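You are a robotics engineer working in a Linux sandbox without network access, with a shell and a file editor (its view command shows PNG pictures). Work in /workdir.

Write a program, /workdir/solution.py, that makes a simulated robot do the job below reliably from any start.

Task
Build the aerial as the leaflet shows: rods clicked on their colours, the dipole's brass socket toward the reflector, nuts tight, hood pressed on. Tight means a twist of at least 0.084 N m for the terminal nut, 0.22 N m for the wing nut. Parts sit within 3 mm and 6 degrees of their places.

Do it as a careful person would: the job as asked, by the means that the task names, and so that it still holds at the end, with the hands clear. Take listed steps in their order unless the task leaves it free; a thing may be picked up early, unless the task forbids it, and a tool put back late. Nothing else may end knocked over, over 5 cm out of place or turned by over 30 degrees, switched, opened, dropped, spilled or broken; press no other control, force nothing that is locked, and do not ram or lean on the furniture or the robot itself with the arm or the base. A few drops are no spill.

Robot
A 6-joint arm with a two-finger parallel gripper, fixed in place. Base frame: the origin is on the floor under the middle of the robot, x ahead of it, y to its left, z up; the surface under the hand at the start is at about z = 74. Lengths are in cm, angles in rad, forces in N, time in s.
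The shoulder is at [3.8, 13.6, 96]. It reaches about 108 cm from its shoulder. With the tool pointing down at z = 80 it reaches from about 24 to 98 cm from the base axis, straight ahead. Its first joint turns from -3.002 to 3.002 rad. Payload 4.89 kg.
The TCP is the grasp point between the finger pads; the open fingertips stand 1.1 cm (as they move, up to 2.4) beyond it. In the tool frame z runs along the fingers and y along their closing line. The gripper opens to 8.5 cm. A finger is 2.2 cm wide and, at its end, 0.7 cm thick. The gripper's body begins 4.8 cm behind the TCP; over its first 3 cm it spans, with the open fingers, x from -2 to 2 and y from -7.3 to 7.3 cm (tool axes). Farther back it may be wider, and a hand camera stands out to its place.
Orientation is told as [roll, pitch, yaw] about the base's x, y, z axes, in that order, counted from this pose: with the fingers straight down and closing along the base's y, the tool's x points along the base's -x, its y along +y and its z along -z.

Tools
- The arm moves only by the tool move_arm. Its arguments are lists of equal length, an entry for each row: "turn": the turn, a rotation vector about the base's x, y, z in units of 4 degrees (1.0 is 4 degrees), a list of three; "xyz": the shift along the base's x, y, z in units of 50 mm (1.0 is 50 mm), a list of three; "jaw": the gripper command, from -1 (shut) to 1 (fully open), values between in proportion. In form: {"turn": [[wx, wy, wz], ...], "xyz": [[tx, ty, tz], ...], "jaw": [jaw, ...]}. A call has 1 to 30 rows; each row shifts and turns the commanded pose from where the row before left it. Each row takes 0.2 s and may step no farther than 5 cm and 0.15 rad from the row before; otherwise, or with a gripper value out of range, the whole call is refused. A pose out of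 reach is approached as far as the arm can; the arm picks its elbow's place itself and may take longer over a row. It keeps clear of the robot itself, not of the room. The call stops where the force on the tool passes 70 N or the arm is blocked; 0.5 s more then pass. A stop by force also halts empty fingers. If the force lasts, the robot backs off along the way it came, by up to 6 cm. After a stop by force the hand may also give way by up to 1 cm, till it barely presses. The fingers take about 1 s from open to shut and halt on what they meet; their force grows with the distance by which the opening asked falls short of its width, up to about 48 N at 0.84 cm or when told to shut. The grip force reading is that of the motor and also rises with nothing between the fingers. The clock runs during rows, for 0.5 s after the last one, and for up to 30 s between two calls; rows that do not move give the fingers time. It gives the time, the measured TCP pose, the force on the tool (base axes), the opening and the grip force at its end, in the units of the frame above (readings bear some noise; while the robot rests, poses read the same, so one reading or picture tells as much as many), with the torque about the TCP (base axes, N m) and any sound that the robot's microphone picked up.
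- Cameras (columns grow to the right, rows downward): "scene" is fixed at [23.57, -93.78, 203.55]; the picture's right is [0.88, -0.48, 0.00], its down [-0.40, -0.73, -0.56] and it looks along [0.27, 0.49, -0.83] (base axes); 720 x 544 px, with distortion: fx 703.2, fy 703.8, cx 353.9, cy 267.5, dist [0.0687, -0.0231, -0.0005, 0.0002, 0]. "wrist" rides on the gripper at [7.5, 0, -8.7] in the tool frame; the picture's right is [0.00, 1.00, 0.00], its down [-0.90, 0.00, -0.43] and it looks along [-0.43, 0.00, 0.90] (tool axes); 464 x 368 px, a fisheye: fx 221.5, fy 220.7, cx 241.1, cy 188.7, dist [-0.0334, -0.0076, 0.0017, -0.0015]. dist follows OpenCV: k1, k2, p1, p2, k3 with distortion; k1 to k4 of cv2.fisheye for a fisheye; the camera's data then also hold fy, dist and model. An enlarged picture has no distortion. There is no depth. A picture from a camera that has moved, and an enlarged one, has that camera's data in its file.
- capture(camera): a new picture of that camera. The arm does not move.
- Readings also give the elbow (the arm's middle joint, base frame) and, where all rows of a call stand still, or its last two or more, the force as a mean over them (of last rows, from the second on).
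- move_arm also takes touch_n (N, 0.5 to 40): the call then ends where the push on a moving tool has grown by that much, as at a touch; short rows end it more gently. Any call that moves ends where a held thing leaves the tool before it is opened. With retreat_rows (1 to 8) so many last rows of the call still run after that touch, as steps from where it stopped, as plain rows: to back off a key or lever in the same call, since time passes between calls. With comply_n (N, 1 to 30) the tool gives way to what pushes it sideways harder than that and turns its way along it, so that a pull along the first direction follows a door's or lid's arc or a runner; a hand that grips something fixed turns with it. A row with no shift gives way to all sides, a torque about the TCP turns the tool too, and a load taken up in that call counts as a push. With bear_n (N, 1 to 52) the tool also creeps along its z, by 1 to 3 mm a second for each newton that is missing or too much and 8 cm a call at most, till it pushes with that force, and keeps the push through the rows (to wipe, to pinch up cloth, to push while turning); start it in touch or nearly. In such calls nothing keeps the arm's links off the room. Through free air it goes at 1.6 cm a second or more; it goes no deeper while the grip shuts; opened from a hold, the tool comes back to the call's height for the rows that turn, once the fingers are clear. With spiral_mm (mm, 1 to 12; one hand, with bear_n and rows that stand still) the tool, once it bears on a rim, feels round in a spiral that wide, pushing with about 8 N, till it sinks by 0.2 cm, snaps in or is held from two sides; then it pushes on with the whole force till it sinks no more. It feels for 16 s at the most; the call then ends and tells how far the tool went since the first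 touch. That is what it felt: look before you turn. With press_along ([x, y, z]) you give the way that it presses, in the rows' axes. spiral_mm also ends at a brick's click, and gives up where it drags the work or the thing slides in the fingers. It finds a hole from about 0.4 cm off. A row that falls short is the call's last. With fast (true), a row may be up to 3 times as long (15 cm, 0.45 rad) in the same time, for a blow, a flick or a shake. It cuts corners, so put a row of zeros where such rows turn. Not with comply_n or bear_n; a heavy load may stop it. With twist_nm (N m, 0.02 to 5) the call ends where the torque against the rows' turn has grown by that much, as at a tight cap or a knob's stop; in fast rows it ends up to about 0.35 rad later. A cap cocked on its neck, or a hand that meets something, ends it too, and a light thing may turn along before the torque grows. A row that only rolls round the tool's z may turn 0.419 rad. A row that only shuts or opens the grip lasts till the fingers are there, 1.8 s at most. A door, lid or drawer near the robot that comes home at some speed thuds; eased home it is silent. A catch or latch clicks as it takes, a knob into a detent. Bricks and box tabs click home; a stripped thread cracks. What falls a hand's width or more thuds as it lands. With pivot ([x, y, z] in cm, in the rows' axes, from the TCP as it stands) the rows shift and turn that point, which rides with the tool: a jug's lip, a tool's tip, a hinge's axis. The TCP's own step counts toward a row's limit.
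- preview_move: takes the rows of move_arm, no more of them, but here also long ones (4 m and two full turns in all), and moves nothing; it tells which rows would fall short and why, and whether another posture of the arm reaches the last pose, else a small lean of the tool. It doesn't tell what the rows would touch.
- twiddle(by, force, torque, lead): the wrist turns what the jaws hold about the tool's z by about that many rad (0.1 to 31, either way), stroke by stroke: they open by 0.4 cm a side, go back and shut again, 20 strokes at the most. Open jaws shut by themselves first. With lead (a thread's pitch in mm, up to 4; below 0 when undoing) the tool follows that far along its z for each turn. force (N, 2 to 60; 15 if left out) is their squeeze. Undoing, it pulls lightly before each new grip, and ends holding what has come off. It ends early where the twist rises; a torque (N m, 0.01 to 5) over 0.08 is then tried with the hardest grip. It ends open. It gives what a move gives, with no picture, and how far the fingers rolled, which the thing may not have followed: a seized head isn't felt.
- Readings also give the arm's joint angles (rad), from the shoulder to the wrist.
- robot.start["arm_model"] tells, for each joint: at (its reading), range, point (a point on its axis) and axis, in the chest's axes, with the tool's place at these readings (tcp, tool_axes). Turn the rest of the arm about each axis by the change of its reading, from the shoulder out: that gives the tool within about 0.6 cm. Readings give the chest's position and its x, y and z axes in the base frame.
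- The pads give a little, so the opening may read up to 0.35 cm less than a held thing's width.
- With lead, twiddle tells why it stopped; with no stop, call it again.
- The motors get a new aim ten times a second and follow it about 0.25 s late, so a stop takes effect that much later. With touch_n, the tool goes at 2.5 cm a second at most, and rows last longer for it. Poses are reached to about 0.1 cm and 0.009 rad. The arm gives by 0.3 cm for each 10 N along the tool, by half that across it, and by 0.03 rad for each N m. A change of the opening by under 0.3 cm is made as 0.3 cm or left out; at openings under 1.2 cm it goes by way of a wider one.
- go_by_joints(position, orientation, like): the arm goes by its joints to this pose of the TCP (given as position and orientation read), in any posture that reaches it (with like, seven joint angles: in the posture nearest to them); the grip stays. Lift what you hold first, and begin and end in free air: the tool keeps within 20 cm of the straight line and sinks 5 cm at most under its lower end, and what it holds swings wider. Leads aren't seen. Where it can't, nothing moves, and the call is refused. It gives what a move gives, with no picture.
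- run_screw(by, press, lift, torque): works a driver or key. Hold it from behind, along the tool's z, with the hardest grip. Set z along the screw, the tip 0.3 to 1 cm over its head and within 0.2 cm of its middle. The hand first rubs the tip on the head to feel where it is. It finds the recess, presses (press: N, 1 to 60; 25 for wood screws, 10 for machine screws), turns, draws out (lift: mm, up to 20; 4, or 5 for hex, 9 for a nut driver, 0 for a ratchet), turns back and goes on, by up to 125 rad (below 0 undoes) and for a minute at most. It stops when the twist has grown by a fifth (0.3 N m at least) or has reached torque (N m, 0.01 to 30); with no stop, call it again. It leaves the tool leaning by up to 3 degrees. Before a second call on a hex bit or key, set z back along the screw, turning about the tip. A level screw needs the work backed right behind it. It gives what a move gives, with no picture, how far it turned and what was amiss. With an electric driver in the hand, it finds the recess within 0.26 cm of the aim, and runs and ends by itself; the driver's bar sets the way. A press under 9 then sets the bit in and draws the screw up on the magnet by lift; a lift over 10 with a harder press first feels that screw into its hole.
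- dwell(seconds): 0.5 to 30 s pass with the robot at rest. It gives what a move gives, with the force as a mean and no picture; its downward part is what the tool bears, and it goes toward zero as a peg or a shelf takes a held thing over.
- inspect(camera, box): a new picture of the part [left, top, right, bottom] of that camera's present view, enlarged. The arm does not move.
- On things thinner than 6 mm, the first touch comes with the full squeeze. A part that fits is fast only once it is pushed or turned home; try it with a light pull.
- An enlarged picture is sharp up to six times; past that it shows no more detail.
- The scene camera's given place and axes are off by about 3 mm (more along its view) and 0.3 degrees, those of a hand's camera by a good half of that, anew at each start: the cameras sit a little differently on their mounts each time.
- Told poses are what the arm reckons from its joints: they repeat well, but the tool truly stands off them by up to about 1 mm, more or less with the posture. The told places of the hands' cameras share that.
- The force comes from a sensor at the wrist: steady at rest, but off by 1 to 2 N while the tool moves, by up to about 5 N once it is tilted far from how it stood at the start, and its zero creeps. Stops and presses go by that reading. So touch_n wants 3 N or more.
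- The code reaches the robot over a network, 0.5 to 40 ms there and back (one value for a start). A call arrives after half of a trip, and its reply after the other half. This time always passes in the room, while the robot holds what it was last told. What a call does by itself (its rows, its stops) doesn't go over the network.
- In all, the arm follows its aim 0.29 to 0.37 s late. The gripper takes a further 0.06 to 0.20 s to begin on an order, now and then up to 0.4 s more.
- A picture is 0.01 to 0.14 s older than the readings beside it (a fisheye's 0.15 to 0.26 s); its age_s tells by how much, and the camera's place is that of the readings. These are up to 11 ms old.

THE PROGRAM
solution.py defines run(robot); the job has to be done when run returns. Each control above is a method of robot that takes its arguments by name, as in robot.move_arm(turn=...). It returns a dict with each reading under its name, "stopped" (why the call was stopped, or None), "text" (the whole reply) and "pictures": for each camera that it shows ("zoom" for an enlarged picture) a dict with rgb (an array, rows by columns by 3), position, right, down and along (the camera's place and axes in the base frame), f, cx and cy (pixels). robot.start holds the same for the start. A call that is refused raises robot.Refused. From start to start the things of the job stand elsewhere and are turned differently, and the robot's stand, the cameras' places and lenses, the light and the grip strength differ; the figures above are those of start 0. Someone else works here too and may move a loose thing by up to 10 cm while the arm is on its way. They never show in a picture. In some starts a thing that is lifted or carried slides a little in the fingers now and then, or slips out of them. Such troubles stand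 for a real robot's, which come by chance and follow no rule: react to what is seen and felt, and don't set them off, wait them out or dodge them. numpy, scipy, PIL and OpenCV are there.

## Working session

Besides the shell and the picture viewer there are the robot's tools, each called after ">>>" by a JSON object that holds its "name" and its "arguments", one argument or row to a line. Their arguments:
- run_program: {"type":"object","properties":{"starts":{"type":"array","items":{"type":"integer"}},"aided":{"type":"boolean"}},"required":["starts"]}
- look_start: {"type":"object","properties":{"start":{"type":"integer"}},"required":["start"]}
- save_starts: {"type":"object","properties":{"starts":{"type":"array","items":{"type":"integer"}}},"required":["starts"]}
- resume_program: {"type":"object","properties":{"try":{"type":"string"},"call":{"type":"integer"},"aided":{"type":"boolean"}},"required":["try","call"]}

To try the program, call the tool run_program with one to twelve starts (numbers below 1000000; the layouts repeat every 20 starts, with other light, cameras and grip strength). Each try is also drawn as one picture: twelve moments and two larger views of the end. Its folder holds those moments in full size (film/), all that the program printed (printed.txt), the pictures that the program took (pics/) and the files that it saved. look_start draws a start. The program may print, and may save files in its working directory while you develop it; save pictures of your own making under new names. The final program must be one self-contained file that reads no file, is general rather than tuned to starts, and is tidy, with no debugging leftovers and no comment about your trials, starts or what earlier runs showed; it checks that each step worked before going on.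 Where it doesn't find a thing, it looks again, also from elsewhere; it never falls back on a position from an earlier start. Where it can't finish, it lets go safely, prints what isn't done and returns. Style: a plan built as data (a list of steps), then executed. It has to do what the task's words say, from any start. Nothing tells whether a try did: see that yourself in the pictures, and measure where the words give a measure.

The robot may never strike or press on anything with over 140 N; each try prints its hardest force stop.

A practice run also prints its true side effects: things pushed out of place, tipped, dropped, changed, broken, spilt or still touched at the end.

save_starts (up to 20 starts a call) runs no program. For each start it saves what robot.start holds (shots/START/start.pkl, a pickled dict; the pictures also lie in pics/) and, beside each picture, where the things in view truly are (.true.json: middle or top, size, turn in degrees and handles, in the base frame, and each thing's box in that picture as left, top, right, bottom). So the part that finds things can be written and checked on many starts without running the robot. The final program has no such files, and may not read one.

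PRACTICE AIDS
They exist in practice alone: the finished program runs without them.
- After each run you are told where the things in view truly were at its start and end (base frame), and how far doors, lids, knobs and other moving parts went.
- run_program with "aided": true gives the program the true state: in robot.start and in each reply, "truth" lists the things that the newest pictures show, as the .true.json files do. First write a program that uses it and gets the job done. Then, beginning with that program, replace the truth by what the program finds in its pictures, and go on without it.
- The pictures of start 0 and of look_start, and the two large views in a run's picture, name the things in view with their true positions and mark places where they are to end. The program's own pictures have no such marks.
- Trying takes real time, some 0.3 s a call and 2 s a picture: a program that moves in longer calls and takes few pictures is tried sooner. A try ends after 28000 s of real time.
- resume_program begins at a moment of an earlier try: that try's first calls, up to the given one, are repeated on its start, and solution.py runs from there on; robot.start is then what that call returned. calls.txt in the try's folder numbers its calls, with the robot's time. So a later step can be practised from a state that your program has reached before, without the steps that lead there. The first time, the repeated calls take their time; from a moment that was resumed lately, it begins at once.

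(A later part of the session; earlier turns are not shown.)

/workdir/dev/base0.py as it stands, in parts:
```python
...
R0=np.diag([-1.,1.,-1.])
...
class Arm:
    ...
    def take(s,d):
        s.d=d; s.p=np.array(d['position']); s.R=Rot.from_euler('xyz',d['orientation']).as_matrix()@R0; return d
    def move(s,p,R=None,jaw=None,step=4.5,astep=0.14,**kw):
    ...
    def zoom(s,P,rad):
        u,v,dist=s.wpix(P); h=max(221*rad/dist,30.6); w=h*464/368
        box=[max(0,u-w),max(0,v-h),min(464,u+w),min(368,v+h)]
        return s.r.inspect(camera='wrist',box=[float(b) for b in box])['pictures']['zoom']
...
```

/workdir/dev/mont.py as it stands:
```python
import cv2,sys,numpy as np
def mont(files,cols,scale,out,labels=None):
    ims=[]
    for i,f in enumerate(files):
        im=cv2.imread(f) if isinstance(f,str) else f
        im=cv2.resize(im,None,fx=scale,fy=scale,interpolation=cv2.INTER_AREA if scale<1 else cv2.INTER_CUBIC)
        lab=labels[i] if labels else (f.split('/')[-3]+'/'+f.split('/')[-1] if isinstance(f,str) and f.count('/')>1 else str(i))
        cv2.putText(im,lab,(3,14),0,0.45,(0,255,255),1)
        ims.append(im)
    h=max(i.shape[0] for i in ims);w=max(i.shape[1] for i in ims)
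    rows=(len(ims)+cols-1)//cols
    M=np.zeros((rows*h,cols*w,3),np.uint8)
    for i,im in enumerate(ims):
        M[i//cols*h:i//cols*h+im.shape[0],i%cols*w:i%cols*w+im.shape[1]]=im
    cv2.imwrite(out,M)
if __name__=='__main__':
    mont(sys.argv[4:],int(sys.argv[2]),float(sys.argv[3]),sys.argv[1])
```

View /workdir/tmp/m1.png

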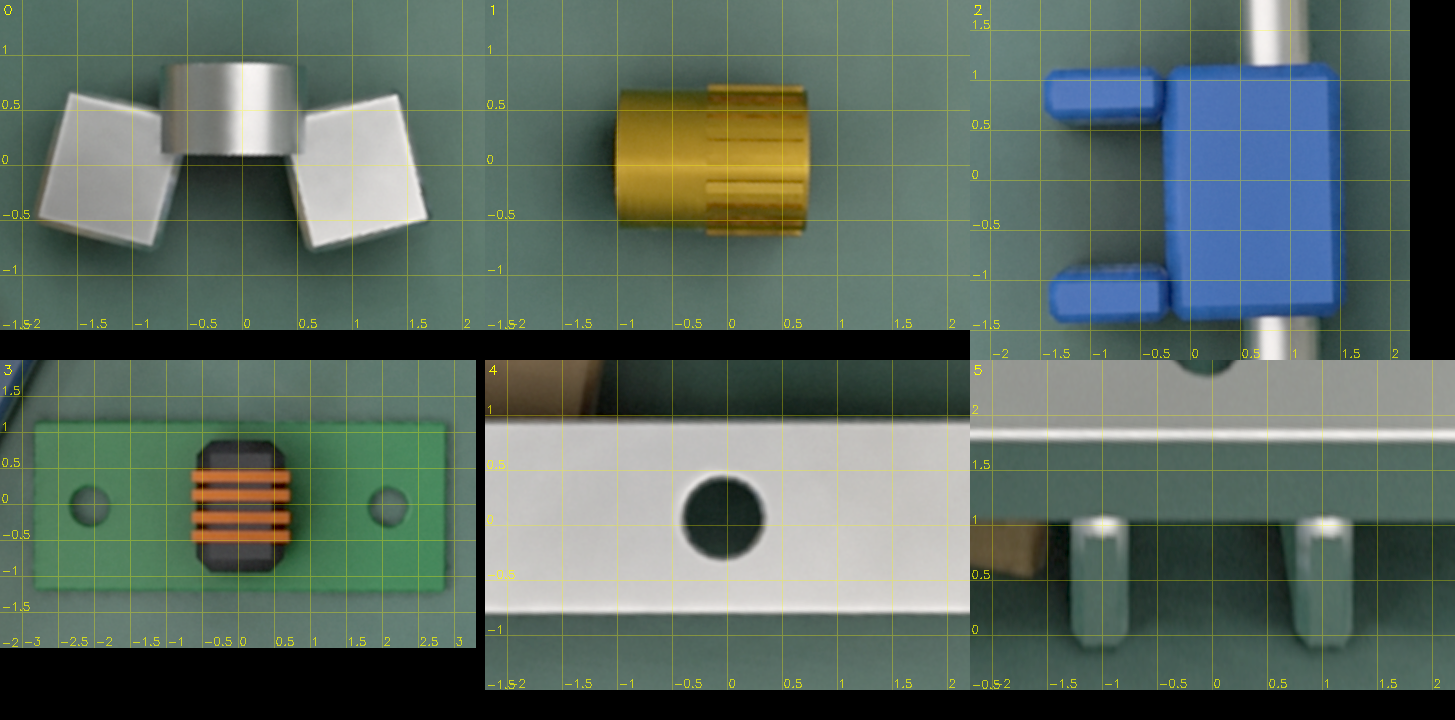

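View /workdir/tmp/m2.png

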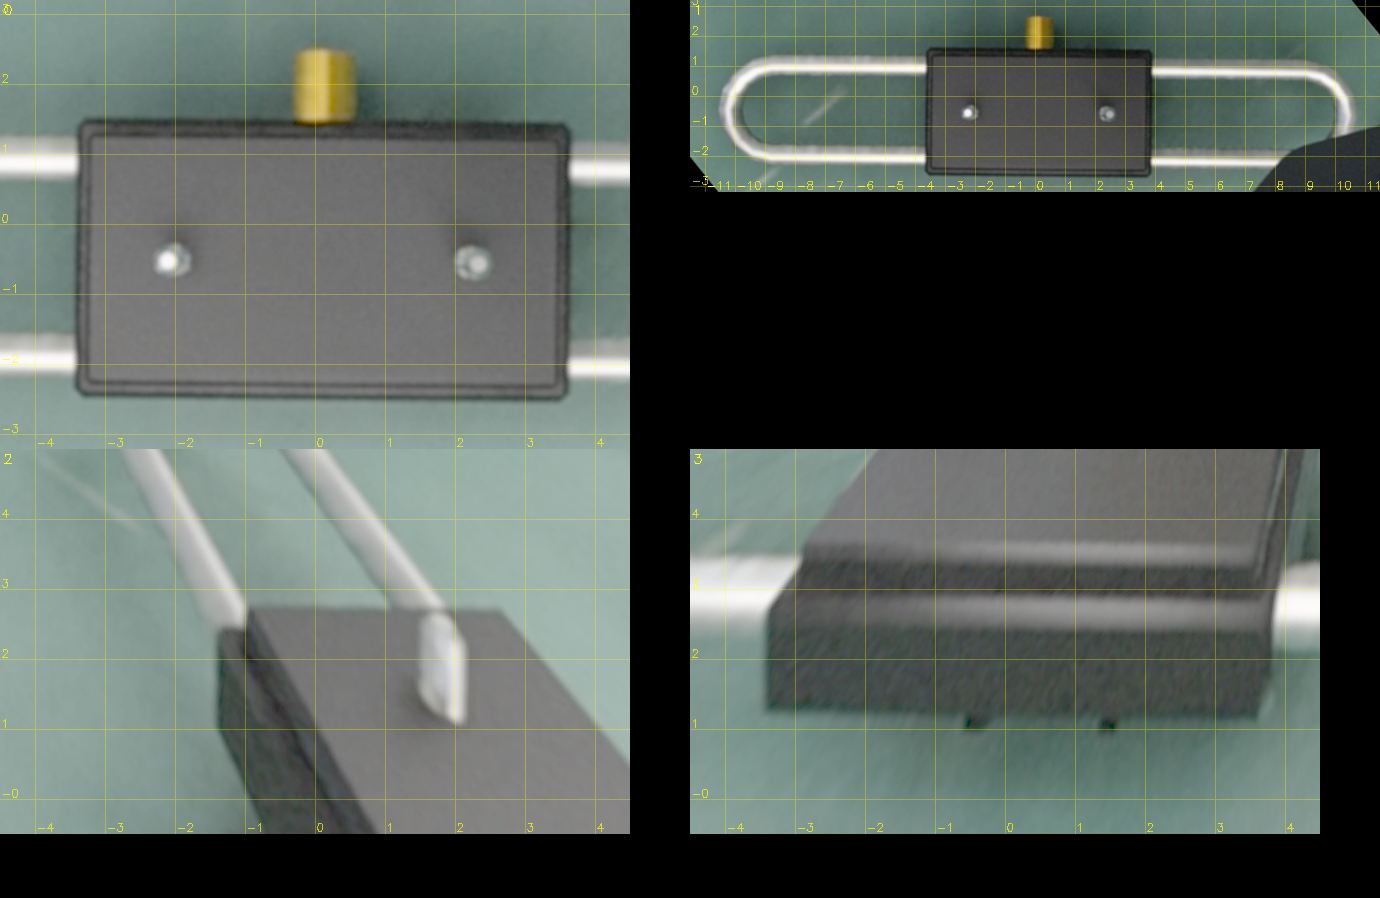

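```bash
cd /workdir
cat dev/base0.py > solution.py; cat >> solution.py <<'EOF'
def run(robot):
    a=Arm(robot)
    a.move([55,-10,90],R0)
    def st(dp,w=(0,0,0),n=1,**kw):
        p,R=a.p,a.R; t=a.d['t']
        a.take(robot.move_arm(turn=[list(np.array(w)/n/np.radians(4))]*n,xyz=[list(np.array(dp)/5/n)]*n,jaw=[1]*n,**kw))
        print(dp,w,n,kw,'->',np.round(a.p-p,2),np.round(Rot.from_matrix(a.R@R.T).as_rotvec(),3),'abs',a.p,a.d['orientation'],round(a.d['t']-t,1))
    for i in range(2): st([0,0,0])
    for d in (0.02,0.02,0.05,0.05,-0.05,-0.05,0.1,-0.1,0.3,-0.3): st([d,0,0])
    for d in (0.05,0.05,-0.05,-0.05): st([0,d,0])
    for d in (0.004,0.004,-0.004,-0.004): st([0,0,0],[d,0,0])
    for i in range(2):
        st([0,0,-2],n=2); st([0,0,2],n=2)
    for i in range(2):
        st([0,0,-1],n=4,touch_n=5); st([0,0,1],n=4)
    st([0,10,0],n=3); st([0,-10,0],n=3); st([0,0,0]);
    print(robot.preview_move(turn=[[0,0,0]],xyz=[[12,0,0]],jaw=[1]))
    print(robot.preview_move(turn=[[0,0,0]],xyz=[[1,0,0]],jaw=[1]))
    print(robot.preview_move(turn=[[0,0,0],[0,0,0]],xyz=[[1,0,0],[-9,0,-2]],jaw=[1,1]))
EOF
```

```text
(no output)
```

>>> {"name": "run_program", "arguments": {
  "starts": [0]
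}}

```text
start 0: the program ran to its end; ended at 34 s after 35 calls; force stops 0; side effects: none; picture: runs/008_start0/film.png
truly, at the start (base frame, cm): reflector bar middle [51.2, -50.9, 75.0], turned -173.0 degrees; balun board middle [73.3, -10.9, 74.6], turned -63.0 degrees; wing nut middle [55.7, -36.3, 74.7], turned 161.0 degrees; folded dipole middle [53.4, -20.0, 76.1], turned -129.0 degrees; terminal nut middle [80.7, -59.1, 74.6], turned -151.0 degrees; terminal nut middle [70.7, -29.0, 74.6], turned -158.0 degrees; weather hood middle [66.8, -51.0, 76.1], turned 162.0 degrees; director rod middle [73.0, 49.0, 75.0], turned 93.0 degrees; director rod middle [77.2, 43.6, 75.0], turned 49.0 degrees; director rod middle [73.6, 6.1, 75.0], turned 92.0 degrees; director rod middle [62.3, 30.6, 75.0], turned 163.0 degrees; director rod middle [53.7, 5.4, 75.0], turned 56.0 degrees; long batten middle [71.2, 31.7, 75.2], turned -82.0 degrees
truly, at the end (base frame, cm): reflector bar middle [51.2, -50.9, 75.0], turned -173.0 degrees; balun board middle [73.3, -10.9, 74.6], turned -63.0 degrees; wing nut middle [55.7, -36.3, 74.7], turned 161.0 degrees; folded dipole middle [53.4, -20.0, 76.1], turned -129.0 degrees; terminal nut middle [80.7, -59.1, 74.6], turned -151.0 degrees; terminal nut middle [70.7, -29.0, 74.6], turned -158.0 degrees; weather hood middle [66.8, -51.0, 76.1], turned 162.0 degrees; director rod middle [73.0, 49.0, 75.0], turned 93.0 degrees; director rod middle [77.2, 43.6, 75.0], turned 49.0 degrees; director rod middle [73.6, 6.1, 75.0], turned 92.0 degrees; director rod middle [62.3, 30.6, 75.0], turned 163.0 degrees; director rod middle [53.7, 5.4, 75.0], turned 56.0 degrees; short batten middle [62.8,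 -35.0, 75.2], turned -90.0 degrees; leaflet middle [96.2, -9.2, 87.3], turned -80.0 degrees; narrow board middle [64.2, -47.2, 74.4], turned -93.0 degrees
0.002  0.     0.   ] abs [ 55.05 -10.01  90.07] [0.0, 0.0, 0.0] 0.9
[0, 0, 0] [0.004, 0, 0] 1 {} -> [-0.01 -0.01 -0.01] [ 0.009 -0.004  0.   ] abs [ 55.04 -10.02  90.06] [0.009, -0.004, 0.0] 0.9
[0, 0, 0] [-0.004, 0, 0] 1 {} -> [0.01 0.01 0.02] [-0.008  0.004 -0.   ] abs [ 55.05 -10.01  90.08] [0.001, 0.0, 0.0] 0.9
[0, 0, 0] [-0.004, 0, 0] 1 {} -> [ 0.    0.   -0.01] [0. 0. 0.] abs [ 55.05 -10.01  90.07] [0.001, 0.0, 0.0] 0.9
[0, 0, -2] (0, 0, 0) 2 {} -> [-0.01  0.   -2.  ] [-0.001  0.     0.   ] abs [ 55.04 -10.01  88.07] [0.0, 0.0, 0.0] 1.1
[0, 0, 2] (0, 0, 0) 2 {} -> [-0.04  0.04  1.93] [0. 0. 0.] abs [55.   -9.97 90.  ] [0.0, 0.0, 0.0] 1.0
[0, 0, -2] (0, 0, 0) 2 {} -> [ 0.01  0.01 -1.9 ] [0. 0. 0.] abs [55.01 -9.96 88.1 ] [0.0, 0.0, 0.0] 1.1
[0, 0, 2] (0, 0, 0) 2 {} -> [-0.02  0.01  1.96] [0. 0. 0.] abs [54.99 -9.95 90.06] [0.0, 0.0, 0.0] 1.1
[0, 0, -1] (0, 0, 0) 4 {'touch_n': 5} -> [ 0.04 -0.03 -1.01] [0.001 0.    0.   ] abs [55.03 -9.98 89.05] [0.001, 0.0, 0.0] 1.5
[0, 0, 1] (0, 0, 0) 4 {} -> [0.01 0.01 1.03] [-0.001  0.     0.   ] abs [55.04 -9.97 90.08] [0.0, 0.0, 0.0] 1.5
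[0, 0, -1] (0, 0, 0) 4 {'touch_n': 5} -> [ 0.02  0.02 -1.01] [0.001 0.    0.   ] abs [55.06 -9.95 89.07] [0.001, 0.0, 0.0] 1.5
[0, 0, 1] (0, 0, 0) 4 {} -> [-0.04 -0.01  1.  ] [-0.001  0.     0.   ] abs [55.02 -9.96 90.07] [0.0, 0.0, 0.0] 1.4
[0, 10, 0] (0, 0, 0) 3 {} -> [-0.02 10.03  0.  ] [-0.002  0.     0.   ] abs [5.500e+01 7.000e-02 9.007e+01] [-0.002, 0.0, 0.0] 1.3
[0, -10, 0] (0, 0, 0) 3 {} -> [  0.08 -10.02   0.  ] [0.005 0.    0.   ] abs [55.08 -9.95 90.07] [0.003, 0.0, 0.0] 1.3
[0, 0, 0] (0, 0, 0) 1 {} -> [0. 0. 0.] [-0.003  0.     0.   ] abs [55.08 -9.95 90.07] [0.0, 0.0, 0.0] 0.9
{'stopped': None, 'text': 'would fall short: row 1 (row 1: joint 3 at its end (1 is at the shoulder); short by 18.9 cm and 0.0 rad; no clear posture reaches the last pose from here)', 'would fall short': 'row 1 (row 1: joint 3 at its end (1 is at the shoulder); short by 18.9 cm and 0.0 rad; no clear posture reaches the last pose from here)', 'pictures': {}}
{'stopped': None, 'text': 'every row is in reach', 'every row is in reach': '', 'pictures': {}}
{'stopped': None, 'text': "would fall short: row 2 (row 2: the arm would meet the robot's body; short by 13.5 cm and 0.0 rad; no clear posture reaches the last pose from here)", 'would fall short': "row 2 (row 2: the arm would meet the robot's body; short by 13.5 cm and 0.0 rad; no clear posture reaches the last pose from here)", 'pictures': {}}
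```

```bash
cd /workdir; cat $(ls -d runs/* | tail -1)/printed.txt | head -24
```

```text
[0, 0, 0] (0, 0, 0) 1 {} -> [-0.01  0.01  0.  ] [-0.004  0.     0.   ] abs [ 54.97 -10.    90.07] [0.0, 0.0, 0.0] 0.9
[0, 0, 0] (0, 0, 0) 1 {} -> [0.01 0.01 0.  ] [0. 0. 0.] abs [54.98 -9.99 90.07] [0.0, 0.0, 0.0] 0.9
[0.02, 0, 0] (0, 0, 0) 1 {} -> [-0.01  0.    0.  ] [0. 0. 0.] abs [54.97 -9.99 90.07] [0.0, 0.0, 0.0] 0.9
[0.02, 0, 0] (0, 0, 0) 1 {} -> [0. 0. 0.] [0. 0. 0.] abs [54.97 -9.99 90.07] [0.0, 0.0, 0.0] 0.8
[0.05, 0, 0] (0, 0, 0) 1 {} -> [0.15 0.05 0.  ] [0. 0. 0.] abs [55.12 -9.94 90.07] [0.0, 0.0, 0.0] 0.9
[0.05, 0, 0] (0, 0, 0) 1 {} -> [-0.01  0.   -0.01] [0. 0. 0.] abs [55.11 -9.94 90.06] [0.0, 0.0, 0.0] 0.9
[-0.05, 0, 0] (0, 0, 0) 1 {} -> [0. 0. 0.] [0. 0. 0.] abs [55.11 -9.94 90.06] [0.0, 0.0, 0.0] 0.9
[-0.05, 0, 0] (0, 0, 0) 1 {} -> [0. 0. 0.] [0. 0. 0.] abs [55.11 -9.94 90.06] [0.0, 0.0, 0.0] 0.9
[0.1, 0, 0] (0, 0, 0) 1 {} -> [0. 0. 0.] [0. 0. 0.] abs [55.11 -9.94 90.06] [0.0, 0.0, 0.0] 0.8
[-0.1, 0, 0] (0, 0, 0) 1 {} -> [0. 0. 0.] [0. 0. 0.] abs [55.11 -9.94 90.06] [0.0, 0.0, 0.0] 0.9
[0.3, 0, 0] (0, 0, 0) 1 {} -> [ 0.21 -0.03  0.02] [0. 0. 0.] abs [55.32 -9.97 90.08] [0.0, 0.0, 0.0] 0.9
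[-0.3, 0, 0] (0, 0, 0) 1 {} -> [-0.29 -0.04 -0.04] [0.002 0.    0.   ] abs [ 55.03 -10.01  90.04] [0.002, 0.0, 0.0] 0.9
[0, 0.05, 0] (0, 0, 0) 1 {} -> [0.01 0.01 0.01] [-0.002  0.     0.   ] abs [ 55.04 -10.    90.05] [0.0, 0.0, 0.0] 0.9
[0, 0.05, 0] (0, 0, 0) 1 {} -> [0.04 0.1  0.02] [0. 0. 0.] abs [55.08 -9.9  90.07] [0.0, 0.0, 0.0] 0.9
[0, -0.05, 0] (0, 0, 0) 1 {} -> [0. 0. 0.] [0. 0. 0.] abs [55.08 -9.9  90.07] [0.0, 0.0, 0.0] 0.9
[0, -0.05, 0] (0, 0, 0) 1 {} -> [-0.03 -0.11  0.  ] [0.002 0.    0.   ] abs [ 55.05 -10.01  90.07] [0.002, 0.0, 0.0] 0.8
[0, 0, 0] [0.004, 0, 0] 1 {} -> [0. 0. 0.] [-0.002  0.     0.   ] abs [ 55.05 -10.01  90.07] [0.0, 0.0, 0.0] 0.9
[0, 0, 0] [0.004, 0, 0] 1 {} -> [-0.01 -0.01 -0.01] [ 0.009 -0.004  0.   ] abs [ 55.04 -10.02  90.06] [0.009, -0.004, 0.0] 0.9
[0, 0, 0] [-0.004, 0, 0] 1 {} -> [0.01 0.01 0.02] [-0.008  0.004 -0.   ] abs [ 55.05 -10.01  90.08] [0.001, 0.0, 0.0] 0.9
[0, 0, 0] [-0.004, 0, 0] 1 {} -> [ 0.    0.   -0.01] [0. 0. 0.] abs [ 55.05 -10.01  90.07] [0.001, 0.0, 0.0] 0.9
[0, 0, -2] (0, 0, 0) 2 {} -> [-0.01  0.   -2.  ] [-0.001  0.     0.   ] abs [ 55.04 -10.01  88.07] [0.0, 0.0, 0.0] 1.1
[0, 0, 2] (0, 0, 0) 2 {} -> [-0.04  0.04  1.93] [0. 0. 0.] abs [55.   -9.97 90.  ] [0.0, 0.0, 0.0] 1.0
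[0, 0, -2] (0, 0, 0) 2 {} -> [ 0.01  0.01 -1.9 ] [0. 0. 0.] abs [55.01 -9.96 88.1 ] [0.0, 0.0, 0.0] 1.1
[0, 0, 2] (0, 0, 0) 2 {} -> [-0.02  0.01  1.96] [0. 0. 0.] abs [54.99 -9.95 90.06] [0.0, 0.0, 0.0] 1.1
```

```bash
cd /workdir; mkdir -p src
cat > src/10_geometry.py <<'EOF'
"""Builds the aerial of the leaflet from parts that lie scattered on the bench.

Lengths are in cm, angles in rad, forces in N. A pose is a 4 x 4 matrix in the robot's base frame.
"""
import itertools
from collections import namedtuple

import cv2
import numpy as np
from scipy.spatial.transform import Rotation

# ---------------------------------------------------------------- geometry

X, Y, Z = np.eye(3)
TOOL_DOWN = np.diag([-1.0, 1.0, -1.0])
BENCH_Z = 74.0


def unit(v):
    v = np.asarray(v, float)
    return v / np.maximum(np.linalg.norm(v, axis=-1, keepdims=True), 1e-9)


def rot(vector):
    return Rotation.from_rotvec(np.asarray(vector, float)).as_matrix()


def rotvec(matrix):
    return Rotation.from_matrix(matrix).as_rotvec()


def pose(place=(0, 0, 0), axes=np.eye(3)):
    """A pose, or a stack of poses, from places and axes."""
    place, axes = np.asarray(place, float), np.asarray(axes, float)
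    T = np.zeros(np.broadcast_shapes(place.shape[:-1], axes.shape[:-2]) + (4, 4))
    T[..., :3, :3], T[..., :3, 3], T[..., 3, 3] = axes, place, 1.0
    return T


def inv(T):
    back = np.swapaxes(T[..., :3, :3], -1, -2)
    return pose(-(back @ T[..., :3, 3:])[..., 0], back)


def carry(T, points):
    """Points of a frame, seen from outside it."""
    return np.asarray(points) @ np.swapaxes(T[..., :3, :3], -1, -2) + T[..., None, :3, 3]


def at(T, point):
    return T[..., :3, :3] @ np.asarray(point, float) + T[..., :3, 3]


def shifted(T, step):
    return pose(T[..., :3, 3] + step, T[..., :3, :3])


def turned(T, vector, centre):
    R = rot(vector)
    return pose((R @ (T[..., :3, 3] - centre)[..., None])[..., 0] + centre, R @ T[..., :3, :3])


def swing_onto(a, b):
    """The smallest turn that takes direction a to direction b, as a rotation vector."""
    normal = np.cross(a, b)
    return unit(normal) * np.arctan2(np.linalg.norm(normal, axis=-1), np.sum(a * b, -1))[..., None]


def gap(A, B):
    """Distance and angle between two poses."""
    return np.linalg.norm(A[:3, 3] - B[:3, 3]), np.linalg.norm(rotvec(B[:3, :3] @ A[:3, :3].T))


def line(A, B, step, swing):
    """Evenly spaced poses after A, up to B."""
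    distance, angle = gap(A, B)
    n = int(max(1, np.ceil(distance / step - 1e-6), np.ceil(angle / swing - 1e-6)))
    share = np.arange(1, n + 1)[:, None] / n
    return pose(A[:3, 3] + share * (B[:3, 3] - A[:3, 3]), rot(share * rotvec(B[:3, :3] @ A[:3, :3].T)) @ A[:3, :3])


def wrap(angle):
    return (angle + np.pi) % (2 * np.pi) - np.pi


EOF
cat > src/30_arm.py <<'EOF'
# ---------------------------------------------------------------- the arm

FULL_OPENING = 8.53


def fingertip(opening):
    """How far the fingertips stand beyond the TCP at an opening."""
    return np.sqrt(5.715 ** 2 - (opening / 2 - 0.52) ** 2) - 3.275


class Arm:
    """Moves the tool and keeps track of its commanded pose (aim) and its measured pose (tool)."""

    def __init__(self, robot):
        self.robot = robot
        self.jaw = 1.0
        self.note(robot.start)
        self.aim, self.trust = self.tool, 4

    def note(self, reply):
        self.reply = reply
        self.tool = pose(reply["position"], Rotation.from_euler("xyz", reply["orientation"]).as_matrix() @ TOOL_DOWN)
        self.opening = reply["opening"]
        self.force = np.array(reply["wrist_force"], float)
        self.torque = np.array(reply["moment"], float)

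    def rows(self, poses):
        before = np.concatenate([self.aim[None], poses[:-1]])
        turns = rotvec(poses[:, :3, :3] @ np.swapaxes(before[:, :3, :3], 1, 2))
        return dict(turn=(turns / np.radians(4)).tolist(), xyz=((poses - before)[:, :3, 3] / 5).tolist(),
                    jaw=[self.jaw] * len(poses))

    def move(self, *goals, step=4.5, swing=0.14, rest=0, loaded=False, **options):
        """Goes through the goals in straight lines; tells whether it got to the last."""
        poses = np.concatenate([line(a, b, step, swing) for a, b in zip((self.aim,) + goals, goals)]
                               + [goals[-1][None]] * rest)
        yields = "comply_n" in options or "bear_n" in options
        for first in range(0, len(poses), 30):
            part = poses[first:first + 30]
            self.note(self.robot.move_arm(**self.rows(part), **options))
            if self.reply["stopped"]:
                self.halted(np.concatenate([self.aim[None], part]), yields)
                return False
            self.aim = part[-1]
        if yields:
            self.aim, self.trust = self.tool, 0
        elif not loaded:
            self.reckon()
        return True

    def halted(self, path, yields):
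        """After a stop the commanded pose lies on the path, as far along as the tool got."""
        fine = np.concatenate([path[:1]] + [line(a, b, 0.02, 0.004) for a, b in zip(path, path[1:])])
        off = np.linalg.norm((fine - self.tool)[:, :3] * [5, 5, 5, 1], axis=(1, 2))
        on_path = not yields and off.min() < 0.25
        self.aim, self.trust = (fine[off.argmin()], min(self.trust, 3)) if on_path else (self.tool, 0)

    def reckon(self):
        """In free air the tool stands at its aim on average, so each arrival corrects the aim a little."""
        distance, angle = gap(self.aim, self.tool)
        self.trust = 0 if distance > 0.25 or angle > 0.03 else self.trust
        share = max(1 / (self.trust + 1), 0.12)
        turn = rot(share * rotvec(self.tool[:3, :3] @ self.aim[:3, :3].T))
        self.aim = pose((self.aim + share * (self.tool - self.aim))[:3, 3], turn @ self.aim[:3, :3])
        self.trust += 1

    def set_jaws(self, opening, rows=2):
        self.jaw = float(np.clip(2 * opening / FULL_OPENING - 1, -1, 1))
        self.move(self.aim, rest=rows - 1, loaded=True)
        return self.opening

    def dwell(self, seconds=0.5):
        self.note(self.robot.dwell(seconds=seconds))

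    def twiddle(self, **arguments):
        self.note(self.robot.twiddle(**arguments))
        self.aim, self.trust = self.tool, 0
        self.jaw = float(np.clip(2 * self.opening / FULL_OPENING - 1, -1, 1))


EOF
cat > dev/exp0.py <<'EOF'
SKIP=('joint angles','elbow','joints allow','chest','position','orientation','wrist_force','moment','opening','grasp_force','t:')
def say(a,tag):
    d=a.reply
    print(tag,'t',d['t'],'p',d['position'],'o',d['orientation'],'F',d['wrist_force'],'M',d['moment'],'op',d['opening'],d['grasp_force'],'|',' / '.join(l for l in d['text'].split('\n') if not l.startswith(SKIP)))
def grasp(tip,close,approach,width):
    z=unit(approach); y=unit(close); R=np.c_[np.cross(y,z),y,z]
    return pose(np.array(tip,float)-z*fingertip(width),R)
def hand(robot,box=(165,120,315,270)):
    return robot.inspect(camera='wrist',box=list(box))
def szoom(robot,P,rad,cam=None):
    cam=cam or robot.start.get('pictures',{}).get('scene') or dict(position=np.array([23.57,-93.78,203.55]),right=np.array([0.8756,-0.4831,0]),down=np.array([-0.401,-0.7267,-0.5579]),along=np.array([0.2695,0.4884,-0.8299]),f=703.2,cx=353.9,cy=267.5)
    d=np.array(P)-cam['position']; z=d@cam['along']
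    u,v=cam['cx']+cam['f']*(d@cam['right'])/z, cam['cy']+cam['f']*(d@cam['down'])/z; h=cam['f']*rad/z
    return robot.inspect(camera='scene',box=[float(x) for x in (u-h*1.3,v-h,u+h*1.3,v+h)])
def yawm(d): return rot(Z*np.radians(d))
JIG=pose([66.3,4.93,74],yawm(-90))
def pick(a,G,pre,back=3,name=''):
    a.jaw=2*pre/FULL_OPENING-1
    P=shifted(G,-back*G[:3,2])
    a.move(pose([*a.aim[:2,3],max(a.aim[2,3],90)],a.aim[:3,:3]),pose([*P[:2,3],90],P[:3,:3]),P)
    a.move(G,touch_n=6,step=.5); say(a,name+' down')
    a.set_jaws(0,3); say(a,name+' shut')
    a.move(shifted(a.aim,Z*1),step=.5); a.move(shifted(a.aim,Z*7)); say(a,name+' up')
def over(a,G,h=2):
    a.move(pose([*a.aim[:2,3],max(a.aim[2,3],90)],a.aim[:3,:3]),pose([*G[:2,3],90],G[:3,:3]),shifted(G,Z*h))
EOF
cat > dev/e1.py <<'EOF'
def run(robot):
    a=Arm(robot)
    # reflector
    T=pose([51.2,-50.9,75.2],yawm(-173+180))
    g=grasp([0,2.0,-0.2],X,-Z,1.8)
    pick(a,T@g,4,name='refl'); hand(robot)
    G=JIG@pose([-7.8,0,6],yawm(0))@g
    over(a,G,3.5); hand(robot); say(a,'over')
    a.move(shifted(G,-Z*.3),touch_n=5,step=.25); say(a,'touch'); print('goal',G[:3,3]); hand(robot)
    if a.tool[2,3]>G[2,3]+.15:
        a.move(a.aim,rest=3,bear_n=8,spiral_mm=4); say(a,'spiral'); hand(robot)
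        a.move(shifted(a.aim,-Z*2),touch_n=8,step=.25); say(a,'touch')
    a.set_jaws(4); a.move(shifted(a.aim,Z*6)); hand(robot)
    # wing nut: flip
    T=pose([55.7,-36.3,74.7],yawm(161)@rot(X*np.pi/2))@pose([0,0,-0.85])
    th=np.radians(50)
    ap=-np.sin(th)*Z-np.cos(th)*Y; e=-np.cos(th)*Z+np.sin(th)*Y
    C1=np.array([0,-0.7+0.12,1.3])
    g=grasp(C1+1.1*e,X,ap,3.6)
    G=T@g
    if G[2,0]<0: g=g@pose(axes=yawm(180)); G=T@g
    print(G)
    pick(a,G,4.8,name='wing'); hand(robot)
    S=pose([52,-8,74.25],yawm(180)); 
    G=S@g; over(a,G,1.5); hand(robot); szoom(robot,S[:3,3],6)
    a.move(shifted(G,-Z*.4),touch_n=4,step=.2); say(a,'setdown'); print(G[:3,3])
    a.set_jaws(4.8); a.move(shifted(a.aim,-4*a.aim[:3,2])); hand(robot)
    over(a,pose([52,-8,80],TOOL_DOWN)); hand(robot)
EOF
cat src/10_geometry.py src/30_arm.py dev/exp0.py dev/e1.py > solution.py
```

```text
(no output)
```

>>> {"name": "run_program", "arguments": {
  "starts": [0]
}}

```text
start 0: the program ran to its end; ended at 95 s after 40 calls; force stops 0; side effects: none; picture: runs/009_start0/film.png
truly, at the start (base frame, cm): reflector bar middle [51.2, -50.9, 75.0], turned -173.0 degrees; balun board middle [73.3, -10.9, 74.6], turned -63.0 degrees; wing nut middle [55.7, -36.3, 74.7], turned 161.0 degrees; folded dipole middle [53.4, -20.0, 76.1], turned -129.0 degrees; terminal nut middle [80.7, -59.1, 74.6], turned -151.0 degrees; terminal nut middle [70.7, -29.0, 74.6], turned -158.0 degrees; weather hood middle [66.8, -51.0, 76.1], turned 162.0 degrees; director rod middle [73.0, 49.0, 75.0], turned 93.0 degrees; director rod middle [77.2, 43.6, 75.0], turned 49.0 degrees; director rod middle [73.6, 6.1, 75.0], turned 92.0 degrees; director rod middle [62.3, 30.6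, 75.0], turned 163.0 degrees; director rod middle [53.7, 5.4, 75.0], turned 56.0 degrees; long batten middle [71.2, 31.7, 75.2], turned -82.0 degrees
truly, at the end (base frame, cm): reflector bar middle [66.3, 11.2, 79.8], turned 90.0 degrees; balun board middle [73.3, -10.9, 74.6], turned -63.0 degrees; wing nut middle [55.7, -36.3, 74.7], turned 161.0 degrees; folded dipole middle [53.4, -20.0, 76.1], turned -129.0 degrees; terminal nut middle [80.7, -59.1, 74.6], turned -151.0 degrees; terminal nut middle [70.7, -29.0, 74.6], turned -158.0 degrees; weather hood middle [66.8, -51.0, 76.1], turned 162.0 degrees; director rod middle [73.0, 49.0, 75.0], turned 93.0 degrees; director rod middle [77.2, 43.6, 75.0], turned 49.0 degrees; director rod middle [73.6, 6.1, 75.0], turned 92.0 degrees; director rod middle [62.3, 30.6, 75.0], turned 163.0 degrees; director rod middle [53.7, 5.4, 75.0], turned 56.0 degrees; short batten middle [62.8, -35.0, 75.2], turned -90.0 degrees; narrow board middle [64.2, -47.2, 74.4], turned -93.0 degrees; leaflet middle [96.2, -9.2, 87.3], turned -80.0 degrees
refl down t 7.4 p [50.98, -48.86, 77.46] o [0.004, 0.002, -1.45] F [-0.1, -0.7, 0.5] M [0.09, -0.03, 0.01] op 4.03 0.1 | 
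refl shut t 9.3 p [50.99, -48.86, 77.46] o [0.004, 0.002, -1.45] F [0.2, -0.7, 0.4] M [0.09, -0.01, 0.01] op 1.8 48.3 | mean force: [0.08, -0.65, 0.51]
refl up t 11.4 p [51.01, -48.85, 85.51] o [0.004, 0.002, -1.45] F [-0.2, -0.6, -0.6] M [0.09, -0.04, -0.01] op 1.8 48.2 | 
over t 15.5 p [68.04, 11.41, 90.05] o [-0.007, 0.004, -3.093] F [0.2, -0.6, -0.3] M [0.08, 0.02, 0.0] op 1.8 47.4 | out of reach, approached as far as the arm can: row 17 (row 17: joint 6 at its end (1 is at the shoulder); short by 1.5 cm and 0.052 rad)
touch t 19.9 p [68.18, 11.56, 86.51] o [-0.011, -0.006, -3.093] F [0.2, -0.2, 0.2] M [0.02, 0.01, 0.0] op 1.8 47.9 | 
goal [68.3        12.73       82.22735258]
spiral t 39.2 p [68.15, 11.27, 83.3] o [-0.014, 0.016, -3.103] F [11.7, 0.2, 7.2] M [0.08, -0.38, -0.1] op 1.8 47.7 | mean force: [3.75, 0.1, 6.45] / out of reach, approached as far as the arm can: row 4 (row 4: joint 6 at its end (1 is at the shoulder); short by 0.0 cm and 0.0 rad) / the tool went since the first touch: [-0.09, -0.3, 0.03]
touch t 40.5 p [68.18, 11.25, 83.26] o [-0.016, 0.014, -3.103] F [1.1, -0.1, 0.5] M [0.05, -0.08, -0.01] op 1.8 47.5 | stopped in row 4: the force on the tool changed by as much as was asked; the commanded pose now lies on the row's line, as far along as the tool got
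[[ -0.20927118  -0.94551858  -0.24939968  56.18863318]
 [ -0.60776763   0.32556815  -0.72430925 -34.88090621]
 [  0.76604444   0.          -0.64278761  76.43772672]
 [  0.           0.           0.           1.        ]]
wing down t 48.5 p [67.52, 8.32, 89.47] o [0.007, 0.038, 3.14] F [-0.1, 0.0, 0.7] M [0.01, -0.02, 0.0] op 4.79 0.0 | out of reach, approached as far as the arm can: row 2 (row 2: joint 6 at its end (1 is at the shoulder); short by 0.4 cm and 0.035 rad)
wing shut t 50.5 p [67.52, 8.32, 89.47] o [0.007, 0.038, 3.14] F [0.0, -0.1, 0.7] M [0.02, 0.0, 0.01] op 0.0 33.8 | mean force: [-0.04, 0.03, 0.67]
wing up t 52.7 p [67.53, 8.34, 97.47] o [0.007, 0.042, 3.14] F [-0.1, -0.5, 0.2] M [0.07, -0.01, 0.0] op 0.0 34.3 | 
setdown t 90.3 p [51.63, -12.16, 80.39] o [-0.555, -0.55, 2.405] F [2.3, -1.1, -1.0] M [0.13, 0.28, 0.19] op 0.0 33.7 | 
[52.         -9.73772672 76.60086294]
```

```bash
cd /workdir; cat > dev/last.sh <<'EOF'
#!/bin/bash
# montage of the zoom pictures of the newest run: last.sh cols scale [first count]
R=$(ls -d runs/* | tail -1); F=($(ls $R/pics/*zoom.png)); echo $R ${#F[@]} pics; tail -1 $R/calls.txt
python3 dev/mont.py tmp/m1.png $1 $2 ${F[@]:${3:-0}:${4:-99}}
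EOF
chmod +x dev/last.sh; dev/last.sh 5 0.65; head -8 $(ls -d runs/* | tail -1)/printed.txt
```

```text
runs/009_start0 10 pics
40 94.5 s inspect
refl down t 7.4 p [50.98, -48.86, 77.46] o [0.004, 0.002, -1.45] F [-0.1, -0.7, 0.5] M [0.09, -0.03, 0.01] op 4.03 0.1 | 
refl shut t 9.3 p [50.99, -48.86, 77.46] o [0.004, 0.002, -1.45] F [0.2, -0.7, 0.4] M [0.09, -0.01, 0.01] op 1.8 48.3 | mean force: [0.08, -0.65, 0.51]
refl up t 11.4 p [51.01, -48.85, 85.51] o [0.004, 0.002, -1.45] F [-0.2, -0.6, -0.6] M [0.09, -0.04, -0.01] op 1.8 48.2 | 
over t 15.5 p [68.04, 11.41, 90.05] o [-0.007, 0.004, -3.093] F [0.2, -0.6, -0.3] M [0.08, 0.02, 0.0] op 1.8 47.4 | out of reach, approached as far as the arm can: row 17 (row 17: joint 6 at its end (1 is at the shoulder); short by 1.5 cm and 0.052 rad)
touch t 19.9 p [68.18, 11.56, 86.51] o [-0.011, -0.006, -3.093] F [0.2, -0.2, 0.2] M [0.02, 0.01, 0.0] op 1.8 47.9 | 
goal [68.3        12.73       82.22735258]
spiral t 39.2 p [68.15, 11.27, 83.3] o [-0.014, 0.016, -3.103] F [11.7, 0.2, 7.2] M [0.08, -0.38, -0.1] op 1.8 47.7 | mean force: [3.75, 0.1, 6.45] / out of reach, approached as far as the arm can: row 4 (row 4: joint 6 at its end (1 is at the shoulder); short by 0.0 cm and 0.0 rad) / the tool went since the first touch: [-0.09, -0.3, 0.03]
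touch t 40.5 p [68.18, 11.25, 83.26] o [-0.016, 0.014, -3.103] F [1.1, -0.1, 0.5] M [0.05, -0.08, -0.01] op 1.8 47.5 | stopped in row 4: the force on the tool changed by as much as was asked; the commanded pose now lies on the row's line, as far along as the tool got
```

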